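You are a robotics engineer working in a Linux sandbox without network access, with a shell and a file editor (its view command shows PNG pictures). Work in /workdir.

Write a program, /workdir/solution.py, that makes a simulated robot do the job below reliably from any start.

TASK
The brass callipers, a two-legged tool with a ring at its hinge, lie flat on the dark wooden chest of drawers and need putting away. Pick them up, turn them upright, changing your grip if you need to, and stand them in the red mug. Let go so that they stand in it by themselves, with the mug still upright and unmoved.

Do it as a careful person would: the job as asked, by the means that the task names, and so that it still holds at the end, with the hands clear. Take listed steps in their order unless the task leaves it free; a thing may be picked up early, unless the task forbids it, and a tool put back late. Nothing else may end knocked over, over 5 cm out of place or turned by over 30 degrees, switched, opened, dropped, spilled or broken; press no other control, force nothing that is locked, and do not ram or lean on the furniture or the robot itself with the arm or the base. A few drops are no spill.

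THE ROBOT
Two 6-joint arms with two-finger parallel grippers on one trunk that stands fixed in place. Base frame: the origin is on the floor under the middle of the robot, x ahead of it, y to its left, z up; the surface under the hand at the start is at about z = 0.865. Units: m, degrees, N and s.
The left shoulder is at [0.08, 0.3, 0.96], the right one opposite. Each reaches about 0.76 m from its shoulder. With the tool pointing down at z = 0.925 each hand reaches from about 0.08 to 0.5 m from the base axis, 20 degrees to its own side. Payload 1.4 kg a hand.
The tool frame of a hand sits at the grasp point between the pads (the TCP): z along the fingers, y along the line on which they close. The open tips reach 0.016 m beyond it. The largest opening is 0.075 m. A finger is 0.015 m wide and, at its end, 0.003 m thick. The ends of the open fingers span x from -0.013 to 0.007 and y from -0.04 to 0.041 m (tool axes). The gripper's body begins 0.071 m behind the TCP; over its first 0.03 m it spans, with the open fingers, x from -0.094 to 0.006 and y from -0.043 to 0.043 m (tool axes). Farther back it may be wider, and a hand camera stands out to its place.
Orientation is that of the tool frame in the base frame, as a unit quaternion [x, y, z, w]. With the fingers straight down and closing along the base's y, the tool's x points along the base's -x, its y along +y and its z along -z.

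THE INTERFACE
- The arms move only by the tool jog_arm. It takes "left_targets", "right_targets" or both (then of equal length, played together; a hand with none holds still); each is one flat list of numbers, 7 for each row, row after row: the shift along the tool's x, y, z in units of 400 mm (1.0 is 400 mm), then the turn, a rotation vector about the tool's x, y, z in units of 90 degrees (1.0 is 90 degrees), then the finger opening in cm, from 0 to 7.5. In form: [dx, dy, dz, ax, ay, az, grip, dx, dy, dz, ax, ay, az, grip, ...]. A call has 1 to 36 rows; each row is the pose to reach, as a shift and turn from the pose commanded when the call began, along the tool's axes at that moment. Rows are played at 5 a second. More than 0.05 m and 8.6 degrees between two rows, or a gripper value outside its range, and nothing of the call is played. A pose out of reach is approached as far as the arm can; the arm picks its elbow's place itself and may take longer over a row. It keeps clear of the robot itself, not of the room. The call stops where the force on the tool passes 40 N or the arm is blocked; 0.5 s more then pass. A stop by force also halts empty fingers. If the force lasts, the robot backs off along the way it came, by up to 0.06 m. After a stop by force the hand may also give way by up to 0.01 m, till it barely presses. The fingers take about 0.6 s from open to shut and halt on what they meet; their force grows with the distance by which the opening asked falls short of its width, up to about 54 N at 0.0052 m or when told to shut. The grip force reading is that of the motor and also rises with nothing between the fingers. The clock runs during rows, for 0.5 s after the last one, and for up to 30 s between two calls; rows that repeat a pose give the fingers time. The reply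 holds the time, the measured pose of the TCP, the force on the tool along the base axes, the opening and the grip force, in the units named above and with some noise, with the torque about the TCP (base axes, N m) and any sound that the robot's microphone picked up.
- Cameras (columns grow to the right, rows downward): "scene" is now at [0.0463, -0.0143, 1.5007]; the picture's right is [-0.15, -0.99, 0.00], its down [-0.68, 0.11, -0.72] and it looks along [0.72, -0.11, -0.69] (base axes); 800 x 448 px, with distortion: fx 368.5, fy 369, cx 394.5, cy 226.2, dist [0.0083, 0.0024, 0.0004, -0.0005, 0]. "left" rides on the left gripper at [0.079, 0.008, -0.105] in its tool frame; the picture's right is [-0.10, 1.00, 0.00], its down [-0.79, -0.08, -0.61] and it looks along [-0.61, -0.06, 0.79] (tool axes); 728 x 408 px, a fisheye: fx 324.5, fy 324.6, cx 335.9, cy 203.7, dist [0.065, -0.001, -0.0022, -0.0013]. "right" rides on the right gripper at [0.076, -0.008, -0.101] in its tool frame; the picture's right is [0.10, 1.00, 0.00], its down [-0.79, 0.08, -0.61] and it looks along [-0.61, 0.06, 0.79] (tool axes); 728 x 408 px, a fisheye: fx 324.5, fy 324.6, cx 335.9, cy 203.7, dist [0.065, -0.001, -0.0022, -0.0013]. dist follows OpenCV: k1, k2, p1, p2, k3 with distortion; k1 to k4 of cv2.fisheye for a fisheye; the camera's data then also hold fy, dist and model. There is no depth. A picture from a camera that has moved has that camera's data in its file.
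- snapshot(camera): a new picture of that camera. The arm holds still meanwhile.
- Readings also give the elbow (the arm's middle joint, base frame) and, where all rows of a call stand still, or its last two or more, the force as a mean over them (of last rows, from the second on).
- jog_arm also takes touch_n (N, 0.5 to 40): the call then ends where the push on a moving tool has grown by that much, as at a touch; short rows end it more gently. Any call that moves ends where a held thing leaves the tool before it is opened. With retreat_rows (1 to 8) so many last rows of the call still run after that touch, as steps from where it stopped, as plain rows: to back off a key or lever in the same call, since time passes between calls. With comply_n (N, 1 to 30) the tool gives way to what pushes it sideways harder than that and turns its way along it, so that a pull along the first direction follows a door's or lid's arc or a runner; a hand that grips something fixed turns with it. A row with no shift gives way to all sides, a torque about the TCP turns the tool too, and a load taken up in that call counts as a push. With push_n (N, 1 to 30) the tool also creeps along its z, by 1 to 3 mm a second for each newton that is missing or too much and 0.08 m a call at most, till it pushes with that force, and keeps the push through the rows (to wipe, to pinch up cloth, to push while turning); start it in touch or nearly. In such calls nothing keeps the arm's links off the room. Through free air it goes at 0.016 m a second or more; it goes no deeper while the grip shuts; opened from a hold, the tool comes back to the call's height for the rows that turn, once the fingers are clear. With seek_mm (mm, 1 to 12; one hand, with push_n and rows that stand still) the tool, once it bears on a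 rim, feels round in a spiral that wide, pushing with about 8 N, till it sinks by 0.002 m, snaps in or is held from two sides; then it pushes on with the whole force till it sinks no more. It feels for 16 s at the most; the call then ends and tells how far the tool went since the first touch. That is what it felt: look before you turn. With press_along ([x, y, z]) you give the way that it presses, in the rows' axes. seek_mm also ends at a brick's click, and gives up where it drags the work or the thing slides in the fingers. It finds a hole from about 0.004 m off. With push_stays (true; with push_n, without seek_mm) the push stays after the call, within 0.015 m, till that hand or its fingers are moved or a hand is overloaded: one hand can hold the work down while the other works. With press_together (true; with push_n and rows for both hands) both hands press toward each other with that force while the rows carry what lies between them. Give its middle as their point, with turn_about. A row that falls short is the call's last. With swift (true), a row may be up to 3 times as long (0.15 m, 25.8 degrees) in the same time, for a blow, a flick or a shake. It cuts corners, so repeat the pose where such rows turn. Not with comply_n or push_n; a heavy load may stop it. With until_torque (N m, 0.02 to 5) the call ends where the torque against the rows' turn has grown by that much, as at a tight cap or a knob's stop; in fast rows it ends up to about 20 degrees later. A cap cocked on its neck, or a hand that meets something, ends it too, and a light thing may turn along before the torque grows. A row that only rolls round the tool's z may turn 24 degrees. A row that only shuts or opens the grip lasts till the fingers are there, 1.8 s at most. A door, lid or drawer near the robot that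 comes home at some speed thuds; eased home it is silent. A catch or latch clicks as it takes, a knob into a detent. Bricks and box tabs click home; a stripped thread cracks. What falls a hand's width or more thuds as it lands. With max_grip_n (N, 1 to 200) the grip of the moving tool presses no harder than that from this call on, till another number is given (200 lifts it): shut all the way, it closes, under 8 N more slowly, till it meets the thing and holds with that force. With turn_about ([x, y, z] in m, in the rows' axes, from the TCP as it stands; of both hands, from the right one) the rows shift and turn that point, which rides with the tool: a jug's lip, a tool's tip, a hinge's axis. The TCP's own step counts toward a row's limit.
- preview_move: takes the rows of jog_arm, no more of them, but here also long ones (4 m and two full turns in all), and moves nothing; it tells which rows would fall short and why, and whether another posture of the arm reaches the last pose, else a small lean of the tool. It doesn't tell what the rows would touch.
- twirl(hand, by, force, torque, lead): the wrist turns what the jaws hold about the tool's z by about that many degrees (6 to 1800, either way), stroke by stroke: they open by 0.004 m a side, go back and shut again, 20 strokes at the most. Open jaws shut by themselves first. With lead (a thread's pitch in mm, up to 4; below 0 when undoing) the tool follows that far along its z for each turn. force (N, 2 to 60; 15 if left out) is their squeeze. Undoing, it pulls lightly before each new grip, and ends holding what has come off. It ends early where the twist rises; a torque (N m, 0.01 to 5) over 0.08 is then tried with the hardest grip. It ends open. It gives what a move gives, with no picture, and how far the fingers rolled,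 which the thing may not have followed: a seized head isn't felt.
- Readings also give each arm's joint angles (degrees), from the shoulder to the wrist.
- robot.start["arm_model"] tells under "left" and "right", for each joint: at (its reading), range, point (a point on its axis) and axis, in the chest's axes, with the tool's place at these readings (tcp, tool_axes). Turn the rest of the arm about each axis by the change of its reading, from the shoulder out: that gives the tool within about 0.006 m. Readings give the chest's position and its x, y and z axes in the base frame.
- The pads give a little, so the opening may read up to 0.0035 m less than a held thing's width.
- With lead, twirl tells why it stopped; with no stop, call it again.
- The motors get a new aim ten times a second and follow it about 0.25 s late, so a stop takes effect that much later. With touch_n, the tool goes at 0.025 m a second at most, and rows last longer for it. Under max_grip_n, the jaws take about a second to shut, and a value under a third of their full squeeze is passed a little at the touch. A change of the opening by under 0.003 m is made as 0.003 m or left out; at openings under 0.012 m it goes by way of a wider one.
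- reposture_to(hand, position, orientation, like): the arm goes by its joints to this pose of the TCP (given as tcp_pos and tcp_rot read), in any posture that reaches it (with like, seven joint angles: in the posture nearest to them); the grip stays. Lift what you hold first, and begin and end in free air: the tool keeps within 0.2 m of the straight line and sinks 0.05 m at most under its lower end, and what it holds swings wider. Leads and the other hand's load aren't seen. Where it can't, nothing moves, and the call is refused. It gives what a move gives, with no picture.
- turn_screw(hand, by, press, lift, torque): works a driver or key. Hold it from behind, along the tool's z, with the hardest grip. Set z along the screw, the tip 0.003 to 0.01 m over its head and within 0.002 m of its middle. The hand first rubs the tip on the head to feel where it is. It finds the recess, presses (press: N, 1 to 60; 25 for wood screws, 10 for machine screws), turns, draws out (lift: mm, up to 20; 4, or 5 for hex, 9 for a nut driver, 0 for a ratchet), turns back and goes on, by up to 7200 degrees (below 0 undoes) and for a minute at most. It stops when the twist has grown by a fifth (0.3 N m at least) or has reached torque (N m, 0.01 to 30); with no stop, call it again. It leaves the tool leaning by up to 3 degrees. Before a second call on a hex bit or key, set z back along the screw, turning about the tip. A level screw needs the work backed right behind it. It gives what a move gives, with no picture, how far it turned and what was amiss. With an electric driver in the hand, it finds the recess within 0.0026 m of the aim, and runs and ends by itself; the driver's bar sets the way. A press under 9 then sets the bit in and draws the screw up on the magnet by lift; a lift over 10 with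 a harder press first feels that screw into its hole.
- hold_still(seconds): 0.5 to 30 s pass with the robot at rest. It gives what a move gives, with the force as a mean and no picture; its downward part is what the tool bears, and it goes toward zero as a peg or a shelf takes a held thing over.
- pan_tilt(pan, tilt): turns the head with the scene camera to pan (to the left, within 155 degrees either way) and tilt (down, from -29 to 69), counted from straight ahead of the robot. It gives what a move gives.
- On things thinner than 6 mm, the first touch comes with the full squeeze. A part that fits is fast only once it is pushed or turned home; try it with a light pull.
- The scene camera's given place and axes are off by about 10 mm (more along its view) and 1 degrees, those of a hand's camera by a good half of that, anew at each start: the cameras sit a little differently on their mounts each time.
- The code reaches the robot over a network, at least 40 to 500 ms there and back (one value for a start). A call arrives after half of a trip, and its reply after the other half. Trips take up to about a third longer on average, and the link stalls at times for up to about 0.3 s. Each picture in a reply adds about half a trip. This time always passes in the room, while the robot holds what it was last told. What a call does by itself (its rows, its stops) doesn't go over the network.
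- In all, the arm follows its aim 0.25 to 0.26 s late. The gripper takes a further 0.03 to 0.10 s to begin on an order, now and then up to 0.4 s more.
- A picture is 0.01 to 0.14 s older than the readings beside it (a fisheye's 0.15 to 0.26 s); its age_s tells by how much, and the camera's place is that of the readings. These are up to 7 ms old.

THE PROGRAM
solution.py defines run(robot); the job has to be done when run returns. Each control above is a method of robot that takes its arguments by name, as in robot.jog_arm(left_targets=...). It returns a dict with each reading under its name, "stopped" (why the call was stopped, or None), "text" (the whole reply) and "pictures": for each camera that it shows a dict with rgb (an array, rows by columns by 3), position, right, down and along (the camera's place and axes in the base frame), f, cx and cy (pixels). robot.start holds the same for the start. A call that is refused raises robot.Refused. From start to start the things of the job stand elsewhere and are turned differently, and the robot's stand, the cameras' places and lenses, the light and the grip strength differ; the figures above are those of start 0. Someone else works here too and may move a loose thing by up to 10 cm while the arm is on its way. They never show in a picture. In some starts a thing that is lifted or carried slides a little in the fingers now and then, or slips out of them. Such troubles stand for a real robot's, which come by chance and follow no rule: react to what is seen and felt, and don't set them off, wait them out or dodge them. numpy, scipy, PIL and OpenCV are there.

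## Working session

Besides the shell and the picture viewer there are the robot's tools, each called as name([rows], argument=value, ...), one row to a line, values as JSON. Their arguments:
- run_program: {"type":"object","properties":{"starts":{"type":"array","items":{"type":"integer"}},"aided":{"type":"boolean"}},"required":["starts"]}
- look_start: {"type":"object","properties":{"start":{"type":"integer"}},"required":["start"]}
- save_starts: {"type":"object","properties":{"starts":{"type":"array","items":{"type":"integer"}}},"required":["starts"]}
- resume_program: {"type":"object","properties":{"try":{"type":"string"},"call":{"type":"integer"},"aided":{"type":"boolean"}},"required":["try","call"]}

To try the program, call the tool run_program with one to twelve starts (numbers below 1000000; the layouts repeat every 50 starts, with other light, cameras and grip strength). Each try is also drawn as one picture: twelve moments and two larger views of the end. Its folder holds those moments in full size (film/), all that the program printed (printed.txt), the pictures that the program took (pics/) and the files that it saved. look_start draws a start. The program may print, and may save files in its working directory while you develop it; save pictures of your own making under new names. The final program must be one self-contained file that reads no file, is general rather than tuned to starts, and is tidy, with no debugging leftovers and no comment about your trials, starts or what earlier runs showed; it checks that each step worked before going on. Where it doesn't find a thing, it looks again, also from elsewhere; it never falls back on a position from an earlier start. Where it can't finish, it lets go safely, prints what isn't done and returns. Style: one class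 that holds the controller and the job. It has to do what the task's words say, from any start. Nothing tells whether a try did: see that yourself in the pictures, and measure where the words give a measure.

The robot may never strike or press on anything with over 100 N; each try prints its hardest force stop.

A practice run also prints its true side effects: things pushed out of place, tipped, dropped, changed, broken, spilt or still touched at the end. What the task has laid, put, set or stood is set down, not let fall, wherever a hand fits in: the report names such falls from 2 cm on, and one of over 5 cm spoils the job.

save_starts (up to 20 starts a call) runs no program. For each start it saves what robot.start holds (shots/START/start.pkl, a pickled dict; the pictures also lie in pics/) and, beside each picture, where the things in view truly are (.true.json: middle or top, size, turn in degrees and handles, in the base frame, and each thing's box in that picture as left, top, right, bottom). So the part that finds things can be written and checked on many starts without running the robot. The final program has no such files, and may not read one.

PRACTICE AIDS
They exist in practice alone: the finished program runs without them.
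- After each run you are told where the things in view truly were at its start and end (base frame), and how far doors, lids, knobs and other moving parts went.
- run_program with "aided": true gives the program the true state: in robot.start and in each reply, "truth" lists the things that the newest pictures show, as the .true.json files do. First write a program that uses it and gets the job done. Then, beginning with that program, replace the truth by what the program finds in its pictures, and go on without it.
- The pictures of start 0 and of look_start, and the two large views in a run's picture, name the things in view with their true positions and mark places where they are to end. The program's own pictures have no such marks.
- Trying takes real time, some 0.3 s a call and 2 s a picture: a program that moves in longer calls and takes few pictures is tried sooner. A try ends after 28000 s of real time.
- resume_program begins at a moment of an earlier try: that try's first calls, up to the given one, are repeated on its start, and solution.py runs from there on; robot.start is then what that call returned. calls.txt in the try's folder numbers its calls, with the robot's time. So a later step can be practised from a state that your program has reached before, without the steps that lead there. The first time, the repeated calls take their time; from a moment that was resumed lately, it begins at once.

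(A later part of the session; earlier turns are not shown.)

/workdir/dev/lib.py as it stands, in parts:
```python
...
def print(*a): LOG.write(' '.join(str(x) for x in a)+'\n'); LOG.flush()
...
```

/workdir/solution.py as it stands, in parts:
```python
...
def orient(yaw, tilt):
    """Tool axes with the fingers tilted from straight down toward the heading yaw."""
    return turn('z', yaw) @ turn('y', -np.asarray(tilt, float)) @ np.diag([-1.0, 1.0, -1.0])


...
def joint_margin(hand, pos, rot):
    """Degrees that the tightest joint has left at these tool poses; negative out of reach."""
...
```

```bash
cd /workdir; sed -n 285,342p dev/src/b_job.py; cat dev/src/c_dev.py
```

```text
                & (self.room(pos, rot, balls) > room))

    def hinge_tilt(self, hand, hinge, yaw, most):
        """The least tilt at which the hand can take the hinge; infinite where there is none."""
        tilts = np.full(np.shape(yaw), np.inf)
        for tilt in range(most, -1, -2):
            fits = self.grip_fits(hand, hinge, yaw, 0, 0, tilt, HINGE_OPENING)
            tilts = np.where(fits, tilt, tilts)
        pos, rot = grip_pose(hinge, yaw, 0, 0, 0)
        tips = carry(hand_balls(HINGE_OPENING)[:2, :3], pos, rot)
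        return np.where(self.on_map(self.clutter, tips).min(-1) > 0.008, tilts, np.inf)

    def standing_pose(self, hand, load):
        """The tool pose that holds the callipers' tips in the middle of the mug's mouth, or None."""
        rim = self.mug + MUG_HEIGHT * UP
        straight = heading(rim - [0.06, 0.3 * SIDE[hand], 0])
        tips = load[0] + load[1] @ TIPS
        for least_room in (0.02, 0.008):
            for aside in (0, -8, 8, -16, 16, -25, 25):
                rot = orient(straight + aside, 90)
                pos = rim - rot @ tips
                if (joint_margin(hand, pos + np.outer([-0.09, 0.05], UP), np.array([rot] * 2)).min() > 2
                        and self.room(pos - 0.09 * UP, rot, hand_balls(0.05)[6:]) > least_room):
                    return pos, rot
        return None

    def plan_slide(self, carriers, hinge, yaw):
        """A grip and a way over the top to where one of the carriers can take the hinge."""
        steps = np.arange(-0.21, 0.211, 0.015)
        dx, dy, spin = (a.ravel() for a in np.meshgrid(steps, steps, np.arange(-100, 101, 10)))
        goals, yaws = hinge + np.c_[dx, dy, 0 * dx], yaw + spin
        points = carry(CALLIPERS_BALLS[:, :3], goals, turn('z', yaws))
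        free = (self.on_map(self.clutter, points) - CALLIPERS_BALLS[:, 3]).min(-1)
        inside = points[..., 0].min(-1) - self.edge
        balance = np.minimum(goals[:, 0], (goals + turn('z', yaws) @ BALANCE)[:, 0]) - self.edge
        good = (free > 0.006) & (inside > -0.025) & (balance > 0.045)
        goals, yaws, free, inside = goals[good], yaws[good], free[good], inside[good]
        tilts = np.min([self.hinge_tilt(hand, goals, yaws, 12) for hand in carriers], 0)
        costs = (tilts / 8 + np.linalg.norm(goals - hinge, axis=1) / 0.15 + abs(yaws - yaw) / 90
                 + np.maximum(0, 0.02 - free) / 0.015 + np.maximum(0, 0.015 - inside) / 0.025)
        order = np.argsort(costs)[:min(900, np.isfinite(costs).sum())]
        goals, yaws, costs = goals[order], yaws[order], costs[order]
        plans = []
        for grip in self.sliding_grips(hinge, yaw) if len(order) else []:
            for pull in (0.0, 0.03, 0.06):
                hinges, headings = self.slide_ways(hinge, yaw, goals, yaws, grip, pull)
                total = costs + self.slide_costs(hinges, headings, grip)
                best = total.argmin()
                plans.append((total[best], grip, hinges[best], headings[best]))
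        plan = min(plans, key=lambda plan: plan[0], default=(np.inf,))
        if not np.isfinite(plan[0]):
            raise Setback('no way to bring the callipers within reach')
        self.log('plan', plan[0], plan[1], plan[2][[0, 3, -1]], plan[3][[0, -1]], 'edge', self.edge)  # DEV
        return plan[1:]

    def sliding_grips(self, hinge, yaw):
        """The grips (hand, along, facing, tilt) with which the callipers can be slid from here."""
        for hand in SIDE:


# ======== development harness
import pickle, traceback, time
_LOG = open('log.txt', 'w'); _KEEP = []
def _fmt(x):
    if isinstance(x, np.ndarray):
        return str(np.round(x * 1000, 1).tolist()) + 'mm' if abs(x).max() < 0.1 else str(np.round(x, 4 if abs(x).max() < 1.6 else 1).tolist())
    if isinstance(x, (float, np.floating)): return '%.3f' % x
    if isinstance(x, (list, tuple)): return '(' + ', '.join(_fmt(y) for y in x) + ')'
    return str(x)
def _log(*a): _LOG.write(' '.join(_fmt(x) for x in a) + '\n'); _LOG.flush()
CallipersJob.log = staticmethod(_log)
CallipersJob.keep = staticmethod(lambda tag, data: _KEEP.append((tag, data)))
class _Proxy:
    def __init__(s, robot): s.r = robot; s.start = robot.start; s.n = 0; s.last = robot.start; s.Refused = robot.Refused; s.job = None
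    def __getattr__(s, name):
        def call(**kw):
            r = getattr(s.r, name)(**kw); s.n += 1
            if name == 'snapshot':
                _KEEP.append(('snap', dict(n=s.n, camera=kw['camera'], picture=r['pictures'][kw['camera']], truth=r.get('truth'), state={k: v for k, v in s.last.items() if k not in ('pictures', 'text', 'truth')})))
                t = {x['name']: x for x in r.get('truth') or []}; c = t.get('brass map callipers'); m = t.get('red mug')
                _log('#%d snap' % s.n, kw['camera'], c and (c['centre'], c['yaw'], c['tilt']), m and m['top'])
            else:
                s.last = r
                if name != 'jog_arm': _log('#%d' % s.n, name, kw)
            return r
        return call
_move = CallipersJob.move
def _logged_move(self, hand, path, *a, **kw):
    try: _move(self, hand, path, *a, **kw)
    finally:
        r = self.readings; p, R = self.pose(hand); g, G = path[-1]
        extra = [l for l in r['text'].split('\n') if not l.startswith(('time', 'left_', 'right_', 'chest', 'head', 'truth')) and 'joints allow' not in l]
        _log('#%d' % self.robot.n, 't%.0f' % r['time'], hand[0], np.round(g, 3).tolist(), 'err', np.round((p - g) * 1000, 1).tolist(), np.round(rotation_vector(R @ G.T), 1).tolist(), 'F', r[hand + '_wrist_force'], 'gap %.1f' % (1000 * self.gap(hand)), str(extra)[:200] if extra else '')
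CallipersJob.move = _logged_move
def run(robot):
    t0 = time.process_time()
    try: CallipersJob(_Proxy(robot)).run()
    except Exception: _log(traceback.format_exc()); print(traceback.format_exc()[-600:])
    finally:
        _log('cpu', time.process_time() - t0); pickle.dump(_KEEP, open('keep.pkl', 'wb'))
```

```bash
cd /workdir; cat dev/src/a_head.py
```

```text
"""Stand the brass callipers, ring up, in the red mug.

The callipers are carried by their hinge, taken from above so that the legs hang down once the
hand is level.  Where the hinge is beyond such a grip they are first drawn nearer by the legs.
Things are found by fitting their outlines to the pictures.
"""
import cv2
import numpy as np
from scipy import ndimage
from scipy.spatial.transform import Rotation

TOP = 0.865                       # height of the chest's top
UP = np.array([0.0, 0.0, 1.0])
SIDE = {'left': 1, 'right': -1}
OTHER = {'left': 'right', 'right': 'left'}


# ------------------------------------------------------------------------------------ geometry

def turn(axis, degrees):
    """Rotation matrices about one base axis, for a number or an array of angles."""
    angle = np.radians(np.asarray(degrees, float))
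    vector = angle.reshape(-1, 1) * np.eye(3)['xyz'.index(axis)]
    return Rotation.from_rotvec(vector).as_matrix().reshape(angle.shape + (3, 3))


def orient(yaw, tilt):
    """Tool axes with the fingers tilted from straight down toward the heading yaw."""
    return turn('z', yaw) @ turn('y', -np.asarray(tilt, float)) @ np.diag([-1.0, 1.0, -1.0])


def rotation(vector):
    return Rotation.from_rotvec(vector, degrees=True).as_matrix()


def rotation_vector(matrix):
    return Rotation.from_matrix(matrix).as_rotvec(degrees=True)


def carry(points, pos, rot):
    """Points of a body in the base frame, for one pose of it or for an array of poses."""
    return np.asarray(points) @ np.swapaxes(rot, -1, -2) + np.asarray(pos)[..., None, :]


def unit(vector):
    return vector / np.linalg.norm(vector, axis=-1, keepdims=True)


def heading(vector):
    return np.degrees(np.arctan2(vector[..., 1], vector[..., 0]))


def wrap(degrees):
    return (degrees + 180) % 360 - 180


def circle(centre, radius, axis, count=32):
    angle = np.linspace(0, 2 * np.pi, count, endpoint=False)[:, None]
    first, second = np.roll(np.eye(3), -'xyz'.index(axis), 0)[1:]
    return np.asarray(centre) + radius * (np.cos(angle) * first + np.sin(angle) * second)


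def joint_margin(hand, pos, rot):
    """Degrees that the tightest joint has left at these tool poses; negative out of reach."""
    wrist = pos + rot @ [-0.044, 0, -0.1665] - [0.06, 0.3 * SIDE[hand], 0.96]
    x, y, z = np.moveaxis(turn('z', -heading(wrist)) @ rot, -1, 0)
    pitch = np.arctan2(z[..., 0], z[..., 2]) % (2 * np.pi)
    out = np.hypot(wrist[..., 0], wrist[..., 1]) - 0.02 - 0.074 * np.sin(pitch)
    rise = wrist[..., 2] - 0.074 * np.cos(pitch)
    upper, lower = 0.264, 0.2523
    cosine = (out ** 2 + rise ** 2 - upper ** 2 - lower ** 2) / (2 * upper * lower)
    bend = np.arccos(np.clip(cosine, -1, 1))
    shoulder = np.arctan2(out, rise) - np.arctan2(lower * np.sin(bend), upper + lower * cosine)
    nod = np.degrees(pitch - shoulder - bend) - 13.76
    across = np.stack([np.cos(pitch), 0 * pitch, -np.sin(pitch)], -1)
    roll = np.degrees(np.arctan2((y * across).sum(-1), (x * across).sum(-1)))
    swing = np.degrees(np.arcsin(np.clip(z[..., 1], -1, 1)))
    return np.min([np.degrees(bend) - 10, 155 - np.degrees(bend), 88 - abs(nod),
                   80 - abs(swing), 118 - abs(roll)], 0)


# -------------------------------------------------------------------------------------- shapes
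# A shape is a list of convex parts, each given by points.  The callipers' frame sits in the
# hinge, x toward the ring and z across their flat; the mug's sits under its middle.

LEG_LENGTH = 0.1295
HINGE_RADIUS = 0.0112
LEG = [(-0.004, 0.0048, 0.0036), (-0.0965, 0.0213, 0.0036), (-LEG_LENGTH, 0.0248, 0.0018)]
CALLIPERS = [np.vstack([circle([x, side * y, 0], r, 'x', 12) for x, y, r in LEG[i:i + 2]])
             for side in (1, -1) for i in (0, 1)]
CALLIPERS += [np.vstack([circle([0, 0, z], HINGE_RADIUS, 'z') for z in (0.003, 0.004)]),
              np.vstack([circle([x, 0, 0], 0.0043, 'x', 12) for x in (0.005, 0.0325)])]
TIPS = np.array([-LEG_LENGTH, 0, 0])
BALANCE = np.array([-0.035, 0, 0])
CALLIPERS_BALLS = np.array([(x, side * y, 0, r) for side in (1, -1) for x, y, r in (
    (0.043, 0, 0.016), (0.02, 0, 0.006), (0, 0, 0.011), (-0.03, 0.009, 0.004),
    (-0.06, 0.015, 0.004), (-0.095, 0.021, 0.004), (-LEG_LENGTH, 0.025, 0.002))])
LYING_HEIGHT = TOP + 0.005

MUG_RADIUS, MUG_HEIGHT, MUG_FLOOR = 0.039, 0.095, 0.007
MUG_RIM = [circle([0, 0, MUG_HEIGHT], MUG_RADIUS, 'z', 48)]
MUG_WALL = [np.vstack([circle([0, 0, 0], MUG_RADIUS - 0.004, 'z', 48),
                       circle([0, 0, 0.005], MUG_RADIUS, 'z', 48), MUG_RIM[0]])]


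def finger_ends(gap):
    """The last 30 mm of both fingers, in the tool frame."""
    sections = [(0.016, 0.003, 0.004, 0.0026), (0.0145, -0.0054, 0.0066, 0.0026),
                (0.006, -0.0138, 0.0066, 0.004), (-0.016, -0.0285, 0.0066, 0.0086)]
    return [np.array([[x, side * (gap / 2 + y), z] for z, back, front, thick in sections
                      for x in (back, front) for y in (0, thick)]) for side in (1, -1)]


def hand_balls(gap):
    """Balls (x, y, z, radius) that cover a hand and its camera; the fingertips come first."""
    fingers = [(x, side * (gap / 2 + y), z, r) for x, y, z, r in (
        (0, 0.002, 0.009, 0.007), (-0.008, 0.004, -0.014, 0.015), (-0.016, 0.006, -0.048, 0.024))
        for side in (1, -1)]
    body = [(-0.02, 0.03, -0.085, 0.026), (-0.02, -0.03, -0.085, 0.026), (-0.044, 0, -0.11, 0.05),
            (-0.044, 0, -0.17, 0.05), (0.04, 0, -0.115, 0.015), (0.087, 0, -0.113, 0.022)]
    return np.array(fingers + body)


# -------------------------------------------------------------------------------------- vision

def view_of(picture):
    """A picture with its camera as arrays."""
    axes = np.array([picture['right'], picture['down'], picture['along']], float).T
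    left, _, right = np.linalg.svd(axes)
    return {'rgb': picture['rgb'].astype(np.float32), 'rot': left @ right,
            'pos': np.array(picture['position'], float),
            'focal': np.array([picture['f'], picture.get('fy', picture['f'])]),
            'centre': np.array([picture['cx'], picture['cy']]),
            'dist': list(picture.get('dist', [])) + [0.0] * 5,
            'fisheye': picture.get('model') == 'fisheye'}


def project(view, points):
    x, y, z = np.moveaxis((points - view['pos']) @ view['rot'], -1, 0)
    k = view['dist']
    if view['fisheye']:
        radius = np.hypot(x, y) + 1e-12
        angle = np.arctan2(radius, z)
        gain = angle * np.polyval([k[3], k[2], k[1], k[0], 1], np.minimum(angle, 1.4) ** 2) / radius
        u, v = x * gain, y * gain
    else:
        x, y = x / np.maximum(z, 1e-3), y / np.maximum(z, 1e-3)
        square = x * x + y * y
        gain = np.polyval([k[4], k[1], k[0], 1], np.minimum(square, 3))
        u = x * gain + 2 * k[2] * x * y + k[3] * (square + 2 * x * x)
        v = y * gain + 2 * k[3] * x * y + k[2] * (square + 2 * y * y)
    return np.stack([u, v], -1) * view['focal'] + view['centre']


def sample(image, pixels, outside=0.0):
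    if image.ndim == 3:
        return np.stack([sample(plane, pixels, outside) for plane in np.moveaxis(image, -1, 0)], -1)
    return ndimage.map_coordinates(image, [pixels[..., 1], pixels[..., 0]], order=1, cval=outside)


def plane_grid(xs, ys, z):
    x, y = np.meshgrid(xs, ys, indexing='ij')
    return np.stack([x, y, np.full_like(x, z)], -1)


def wood_colour(view):
    """The middle colour of the brown that the camera sees on the work top."""
    grid = plane_grid(np.arange(0.40, 0.70, 0.005), np.arange(-0.40, 0.25, 0.005), TOP)
    colours = sample(view['rgb'], project(view, grid)).reshape(-1, 3)
    r, g, b = colours.T
    brown = (r - b > 0.4 * r + 5) & (g - b > 0.15 * (r - b)) & (g - b < 0.63 * (r - b))
    return np.median(colours[brown], 0) if brown.sum() > 30 else np.array([80.0, 45.0, 15.0])


def colour_maps(view):
    """How much each pixel looks like brass, red or white glaze, a finger or clutter, 0 to 1."""
    r, g, b = np.moveaxis(cv2.GaussianBlur(view['rgb'], (0, 0), 0.6), -1, 0)
    wood = wood_colour(view)
    yellow = g - b - (r - b) * (wood[1] - wood[2]) / (wood[0] - wood[2])
    brass = np.minimum(yellow, 2 * (r - g)) / (r + g + 60) / 0.09
    red = np.minimum(-yellow / (r + 40) / 0.2, (r - g) / (r + 20) / 0.5)
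    white = (np.minimum(g, b) - wood[2]) / (1.5 * wood[0])
    tint = (np.maximum(r, g) - b) / (wood[0] - wood[2])
    finger = np.minimum(1.15 - tint / 0.8, 2.2 - g / wood[0])
    clutter = np.maximum(np.minimum(1.5 - tint / 0.5, 2 - g / wood[1]),
                         abs(yellow) / (r + g + 60) / 0.12)
    maps = {'brass': brass, 'red': red, 'white': white, 'finger': finger, 'clutter': clutter}
    return {name: np.clip(image, 0, 1).astype(np.float32) for name, image in maps.items()}


def silhouette(view, parts, pos, rot, spacing=3.0):
    """Points round a shape as the camera sees it, and their outward normals in the picture."""
    eye = (view['pos'] - pos) @ rot
    middle = np.vstack(parts).mean(0) - eye
    ahead = unit(middle)
    right = unit(np.cross(ahead, [0.31, 0.52, 0.79]))
    frame = np.stack([right, np.cross(ahead, right), ahead], -1)

    def flatten(points):
        local = (points - eye) @ frame
        return (local[:, :2] / local[:, 2:] * view['focal'][0]).astype(np.float32)

    hulls = [part[cv2.convexHull(flatten(part), returnPoints=False)[:, 0]] for part in parts]
    flats = [flatten(hull) for hull in hulls]
    points, tangents = [], []
    for hull, flat in zip(hulls, flats):
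        edges = np.roll(hull, -1, 0) - hull
        ends = np.r_[0, np.cumsum(np.linalg.norm(np.roll(flat, -1, 0) - flat, axis=1))]
        where = np.interp(np.arange(0.5, ends[-1], spacing), ends, np.arange(len(ends)))
        index = where.astype(int) % len(hull)
        along = hull[index] + edges[index] * (where % 1)[:, None]
        keep = [all(cv2.pointPolygonTest(other, p.tolist(), True) < 0.3 for other in flats
                    if other is not flat) for p in flatten(along)]
        points.append(along[keep])
        tangents.append(unit(edges[index][keep]))
    points, tangents = np.vstack(points), np.vstack(tangents)
    step = unit(project(view, carry(points + 1e-4 * tangents, pos, rot))
                - project(view, carry(points, pos, rot)))
    return points, np.stack([step[:, 1], -step[:, 0]], -1)


def fit_outline(view, layers, pos, rot, spread, reaches):
    """Move a shape till its outline lies on the edges of the pictures that go with it.

    layers holds (image, parts) pairs, spread the expected error of the given pose (three
    shifts, three turns, base axes) and reaches how many pixels to search in each round.
    Gives the pose and, for each layer, the share of the outline that found its edge.
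    """
    spread = np.asarray(spread, float)

    def place(x):
        return pos + x[:3] * spread[:3], rotation(x[3:6] * spread[3:]) @ rot

    x = np.zeros(7)               # the pose's change, then how far blur moves all edges out
    for reach in reaches:
        offsets = np.arange(-reach - 1, reach + 1.1, 0.25)
        rows, misses, strengths = [], [], []
        for image, parts in layers:
            points, normals = silhouette(view, parts, *place(x))
            pixels = project(view, carry(points, *place(x)))
            lines = pixels[:, None] + normals[:, None] * offsets[:, None]
            profile = sample(image, lines, np.nan)
            drop = np.nan_to_num(profile[:, :-8] - profile[:, 8:])
            drop = ndimage.gaussian_filter1d(drop, 1.5, axis=1)
            best = np.argmax(drop * np.exp(-0.5 * (offsets[4:-4] / reach) ** 2), 1)
            misses.append(offsets[4:-4][best] - 0.5 * x[6])
            strengths.append(np.clip((drop.max(1) - 0.08) / 0.15, 0, 1))
            moved = [project(view, carry(points, *place(x + 0.01 * e))) for e in np.eye(7)[:6]]
            rows.append(np.c_[((moved - pixels) * normals).sum(-1).T * 100, np.full(len(best), 0.5)])
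        slope, miss, strength = np.vstack(rows), np.hstack(misses), np.hstack(strengths)
        step = np.zeros(7)
        for scale in np.linspace(reach, max(0.7, reach / 4), 5):
            weight = strength / (1 + ((miss - slope @ step) / scale) ** 2) ** 2 / 2
            step = np.linalg.solve(slope.T * weight @ slope + np.eye(7), slope.T * weight @ miss - x)
        x += step
    shares = [np.mean(s * (abs(m - r @ step) < 1.5)) for r, m, s in zip(rows, misses, strengths)]
    return *place(x), shares


def search_callipers(view, brass, xs, ys, yaws, step=0.002):
    """The best match of callipers lying with the hinge within xs and ys: score, place, heading."""
    pad = 0.15
    grid = plane_grid(np.arange(xs[0] - pad, xs[1] + pad, step),
                      np.arange(ys[0] - pad, ys[1] + pad, step), LYING_HEIGHT)
    flat = cv2.GaussianBlur(sample(brass, project(view, grid)), (0, 0), 1.0)
    border = int(pad / step)
    hinges = np.argwhere(cv2.blur(flat, (5, 5))[border:-border, border:-border] > 0.25) + border
    along = np.linspace(-0.045, -0.122, 12)
    spine = np.interp(-along, [-x for x, _, _ in LEG], [y for _, y, _ in LEG])
    lines = [np.c_[along, spine], np.c_[along, -spine]]
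    lines.append(np.c_[np.linspace(-0.008, 0.025, 12), np.zeros(12)])
    flanks = np.array([0.011, 0.011, 0.018])[:, None, None] * [0, 1]
    probes = np.array([lines, lines + flanks, lines - flanks])
    best = (0.0, None, None)
    for yaw in yaws if len(hinges) else []:
        shifts = np.rint(probes @ turn('z', yaw)[:2, :2].T / step).astype(int)
        cells = hinges[:, None, None, None] + shifts
        values = flat[cells[..., 0], cells[..., 1]]
        ridge = (values[:, 0] - values[:, 1:].max(1)).mean(-1)
        score = (ridge.min(-1) + ridge.mean(-1)) / 2
        if score.max() > best[0]:
            best = (score.max(), grid[tuple(hinges[score.argmax()])], yaw)
    return best


def search_mug(view, maps, xs, ys):
    """The best match of the mug standing within xs and ys: score and place."""
    places = plane_grid(np.arange(*xs, 0.006), np.arange(*ys, 0.006), TOP).reshape(-1, 3)
    facing = turn('z', heading(view['pos'] - places))
    ring = circle([0, 0, 0], 1, 'z', 16)
    near = ring[ring[:, 0] > 0.3] * MUG_RADIUS
    wall = np.vstack([near + z * UP for z in (0.015, 0.045, 0.075)])
    beside = [[0, side * (MUG_RADIUS + 0.012), z] for side in (1, -1) for z in (0.02, 0.05, 0.08)]
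    mouth = ring * (MUG_RADIUS - 0.006) + MUG_HEIGHT * UP

    def mean(name, points):
        return sample(maps[name], project(view, carry(points, places, facing))).mean(-1)

    score = (mean('red', wall) - mean('red', beside) - mean('red', mouth)
             + np.minimum(mean('white', mouth), 0.5)) / 1.5
    return score.max(), places[score.argmax()]


def handle_headings(view, red, mug):
    """The headings in which the mug's handle may point: where it is seen, or else hidden."""
    headings = np.arange(0, 360, 10)
    bow = [[r, 0, z] for r, z in ((0.056, 0.081), (0.066, 0.073), (0.071, 0.058), (0.068, 0.042),
                                  (0.058, 0.028))]
    pixels = project(view, carry(bow, mug, turn('z', headings)))
    body = cv2.convexHull(project(view, MUG_WALL[0] + mug).astype(np.float32))
    open_to_view = np.array([[cv2.pointPolygonTest(body, p.tolist(), True) < -2 for p in row]
                             for row in pixels])
    seen = sample(ndimage.maximum_filter(red, 3), pixels)
    score = ((np.minimum(seen, 0.6) - 0.3) * open_to_view).sum(1)
    return headings[score > score.max() - 0.65]


def front_edge(view):
    """Where the top ends toward the robot: a glint with the top drawer's dark gap below it."""
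    xs = np.arange(0.22, 0.52, 0.001)
    scores = []
    for slope in np.arange(-0.048, 0.05, 0.006):
        grid = plane_grid(xs, np.arange(-0.2, 0.16, 0.004), TOP)
        grid[..., 0] += slope * grid[..., 1]
        light = np.log(sample(view['rgb'], project(view, grid), np.nan).sum(-1) + 10)
        ridge = np.nan_to_num(light[3:-3] - (light[:-6] + light[6:]) / 2)
        line = np.clip(ridge, -0.15, 0.15).mean(1)
        scores.append(line[14:] - ndimage.minimum_filter1d(line, 7)[:-14])
    score = max(scores, key=np.max)
    return xs[17:-3][score > 0.85 * score.max()].max() - 0.005


def finger_offset(view, image, pos, rot, gap):
    """How far from their read place the camera shows its own fingers, or None."""
    parts = finger_ends(gap)
    points, normals = silhouette(view, parts, pos, rot, 5)
    across, ahead = np.arange(-0.018, 0.0181, 0.002), np.arange(-0.024, 0.0241, 0.006)
    shifts = np.stack(np.meshgrid(across, across, ahead), -1).reshape(-1, 3) @ view['rot'].T
    pixels = project(view, carry(points, pos + shifts, rot))
    score = (sample(image, pixels - 3 * normals) - sample(image, pixels + 3 * normals)).mean(1)
    found, _, (share,) = fit_outline(view, [(image, parts)], pos + shifts[score.argmax()], rot,
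                                     [0.01] * 3 + [0.5] * 3, (6, 4, 2))
    return found - pos if share > 0.45 else None


def match_callipers(view, brass, pos, rot, shown=LEG_LENGTH):
    """How well callipers in each of these poses match, from the ring to this far down the legs."""
    down = np.linspace(0.012, shown - 0.003, 14)
    spine = np.interp(down, [-x for x, _, _ in LEG], [y for _, y, _ in LEG])
    probes = np.vstack([np.c_[-down, spine], np.c_[-down, -spine], [[0.015, 0], [0.025, 0]]])
    points = carry(np.c_[probes, np.zeros(len(probes))], pos, rot)
    axis = rot[..., None, :, 0]
    aside = unit(np.cross(axis, points - view['pos'])) * 0.011

    def seen(where):
        return sample(brass, project(view, where))

    score = (seen(points) - (seen(points + aside) + seen(points - aside)) / 2).mean(-1)
    if shown < LEG_LENGTH:
        return score
    ends = points[..., [13, 27], :]
    return score + 0.2 * (seen(ends) - seen(ends - 0.007 * axis)).mean(-1)
```

```bash
cd /workdir; sed -n 44,100p runs/009_start0/log.txt | cut -c1-330
```

```text
#31 t55 r (0.464, -0.085, 0.868) err (-2.300, 0.800, 13.000) (0.400, -0.800, -0.200) F (8.300, 4.700, 8.900) gap 46.2 
#32 t56 r (0.464, -0.085, 0.876) err (-2.400, 0.700, 5.100) (0.400, -0.600, -0.200) F (-6.400, -2.200, 1.600) gap 46.2 
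#33 snap right ((0.429, -0.086, 0.870), -87.000, 90) (0.493, 0.105, 0.872)
follow 0.800 [0.4626, -0.0838, 0.8699] [-1.6, 0.2, -0.3]mm [-0.4906, -0.2635, 0.1215] 0.569
miss [-0.0, 0.2, 0.3]mm
#34 t58 r (0.464, -0.085, 0.876) err (-2.400, -2.900, 4.800) (-0.100, -0.100, -0.200) F (-4.400, -3.000, 1.000) gap 20.6 
#35 t60 r (0.464, -0.085, 0.921) err (0.600, -0.700, -24.800) (0.200, -6.900, -0.200) F (-8.100, -4.300, -3.500) gap 20.6 ['right hand out of reach, approached as far as the arm can: row 4 (row 4: joint 4 at its end (1 is at the shoulder); short by 0.003 m and 1.0 degrees)']
SETBACK the right arm fell short
#36 t62 r (0.465, -0.086, 0.896) err (0.700, 0.800, 0.100) (0.000, -0.300, 0.100) F (0.200, -0.400, -1.000) gap 59.5 
#37 t63 r (0.450, -0.105, 0.946) err (16.100, 20.500, -49.900) (0.000, -0.300, 0.100) F (-0.300, -0.400, -1.000) gap 59.5 ['right hand out of reach, approached as far as the arm can: row 1 (row 1: joint 4 at its end (1 is at the shoulder); short by 0.019 m and 1.0 degrees)']
SETBACK the right arm fell short
#38 t64 r (0.450, -0.104, 0.946) err (13.700, 19.000, -46.000) (-0.100, 0.100, -0.000) F (6.600, 2.800, 0.600) gap 59.5 ['right hand out of reach, approached as far as the arm can: row 1 (row 1: joint 4 at its end (1 is at the shoulder); short by 0.011 m and 0.0 degrees)']
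SETBACK the right arm fell short
#39 t65 r (0.449, -0.105, 0.950) err (13.400, 18.500, -48.200) (-0.000, 0.200, -0.100) F (-5.600, -3.600, -2.700) gap 59.5 ['right hand out of reach, approached as far as the arm can: row 1 (row 1: joint 4 at its end (1 is at the shoulder); short by 0.016 m and 0.0 degrees)']
SETBACK the right arm fell short
#40 t66 r (0.447, -0.106, 0.952) err (15.700, 20.000, -45.500) (0.200, -0.500, 0.000) F (5.400, 2.600, 1.300) gap 59.5 ['right hand out of reach, approached as far as the arm can: row 1 (row 1: joint 4 at its end (1 is at the shoulder); short by 0.016 m and 0.0 degrees)']
SETBACK the right arm fell short
cpu 15.485
```

```bash
cd /workdir; cat > dev/t6.py <<'E'
import sys; sys.path.insert(0,'/workdir')
from solution import *
for r in (0.36,0.40,0.44,0.46,0.48,0.5,0.52):
    row=[]
    for z in (0.881,0.90,0.92,0.95,1.0):
        t=np.arange(-10,60); m=joint_margin('right',np.array([0.06+r,-0.3,z]),orient(0*t,t))
        row.append(t[m>4][0] if (m>4).any() else None)
    print(r,row)
E
python3 dev/t6.py; cat dev/mont.py; cat dev/v2.py | head -40
```

```text
0.36 [np.int64(-10), np.int64(-10), np.int64(-10), np.int64(-5), np.int64(4)]
0.4 [np.int64(-9), np.int64(-7), np.int64(-4), np.int64(0), np.int64(8)]
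0.44 [np.int64(-3), np.int64(0), np.int64(2), np.int64(6), np.int64(13)]
0.46 [np.int64(1), np.int64(3), np.int64(5), np.int64(9), np.int64(16)]
0.48 [np.int64(5), np.int64(7), np.int64(9), np.int64(12), np.int64(19)]
0.5 [np.int64(10), np.int64(11), np.int64(13), np.int64(16), np.int64(23)]
0.52 [np.int64(14), np.int64(16), np.int64(18), np.int64(21), np.int64(27)]
import sys,glob
from PIL import Image,ImageDraw
d=sorted(glob.glob(f'/workdir/runs/{sys.argv[1]}*'))[-1]
fs=[f for f in sorted(glob.glob(d+'/pics/*.png')) if '000_' not in f]
if len(sys.argv)>2: fs=eval('fs['+sys.argv[2]+']')
w,h=533,299
W=Image.new('RGB',(w*3,h*((len(fs)+2)//3)))
for i,f in enumerate(fs):
    im=Image.open(f).resize((w,h),Image.LANCZOS); ImageDraw.Draw(im).text((3,3),f.split('/')[-1],fill=(0,255,255)); W.paste(im,(i%3*w,i//3*h))
W.save('/workdir/dev/z.png'); print(d,len(fs))
import sys,time,pickle,json; sys.path.insert(0,'/workdir/dev/src')
from a_head import *
def draw(v,layers,P,R,centre,r,size=500):
    u=project(v,np.asarray(centre)); z=size/(2*r)
    M=np.array([[z,0,size/2-z*u[0]],[0,z,size/2-z*u[1]]])
    im=cv2.warpAffine(v['rgb'],M,(size,size),flags=cv2.INTER_CUBIC).clip(0,255).astype(np.uint8)
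    for parts in layers:
        pts,n=silhouette(v,parts,P,R); px=project(v,carry(pts,P,R))
        for p in px*z+M[:,2]: cv2.circle(im,tuple(np.rint(p*16).astype(int).tolist()),16,(0,255,255),-1,cv2.LINE_AA,4)
    return im
if __name__=='__main__':
  ims=[]
  for run,ids in (('003_start0',(3,6,9)),('006_start4',(2,6,20)),('008_start4',(12,14,17,19,23))):
    L=pickle.load(open(f'/workdir/runs/{run}/log.pkl','rb'))
    for i in ids:
        r=L[i][1]; v=view_of(r['pictures']['right']); m=colour_maps(v); t=[x for x in r['truth'] if 'callip' in x['name']][0]
        y0=t['yaw']+90; h=np.array(t['centre'])+0.04*turn('z',y0)[:,0]
        sc,p,yaw=search_callipers(v,m['brass'],(h[0]-.06,h[0]+.06),(h[1]-.06,h[1]+.06),y0+np.arange(-30,31,2))
        if p is None: print(run,i,'none'); continue
        P,R,sh=fit_outline(v,[(m['brass'],CALLIPERS)],p,turn('z',yaw),[.02,.02,.012,3,3,5],(12,10,7,5,3,2))
        print(run,i,'%.2f'%sc,np.round((p-h)*1000),yaw-y0,np.round((P-h)*1000,1),np.round(rotation_vector(R@turn('z',-y0)),1),np.round(sh,2))
        c=P-0.045*R[:,0]; ext=np.linalg.norm(project(v,P+0.05*R[:,0])-project(v,P-0.135*R[:,0]))
        ims.append(draw(v,[CALLIPERS],P,R,c,min(170,ext*0.62),400))
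  while len(ims)%4: ims.append(ims[0]*0)
  cv2.imwrite('/workdir/dev/z.png',np.vstack([np.hstack(ims[i:i+4]) for i in range(0,len(ims),4)])[...,::-1])
```

```bash
cd /workdir; python3 - <<'E'
from PIL import Image
import glob
fs=[sorted(glob.glob('runs/009_start0/pics/*scene.png'))[1]]+[f'shots/{k}/pics/000_scene.png' for k in (2,18,21)]
W=Image.new('RGB',(1600,896))
for i,f in enumerate(fs): W.paste(Image.open(f),(i%2*800,i//2*448))
W.save('dev/z.png'); print(fs)
E
ls shots/2 shots/2/pics
```

```text
['runs/009_start0/pics/007_scene.png', 'shots/2/pics/000_scene.png', 'shots/18/pics/000_scene.png', 'shots/21/pics/000_scene.png']
shots/2:
pics
start.pkl

shots/2/pics:
000_left.json
000_left.png
000_left.true.json
000_right.json
000_right.png
000_right.true.json
000_scene.json
000_scene.png
000_scene.true.json
```

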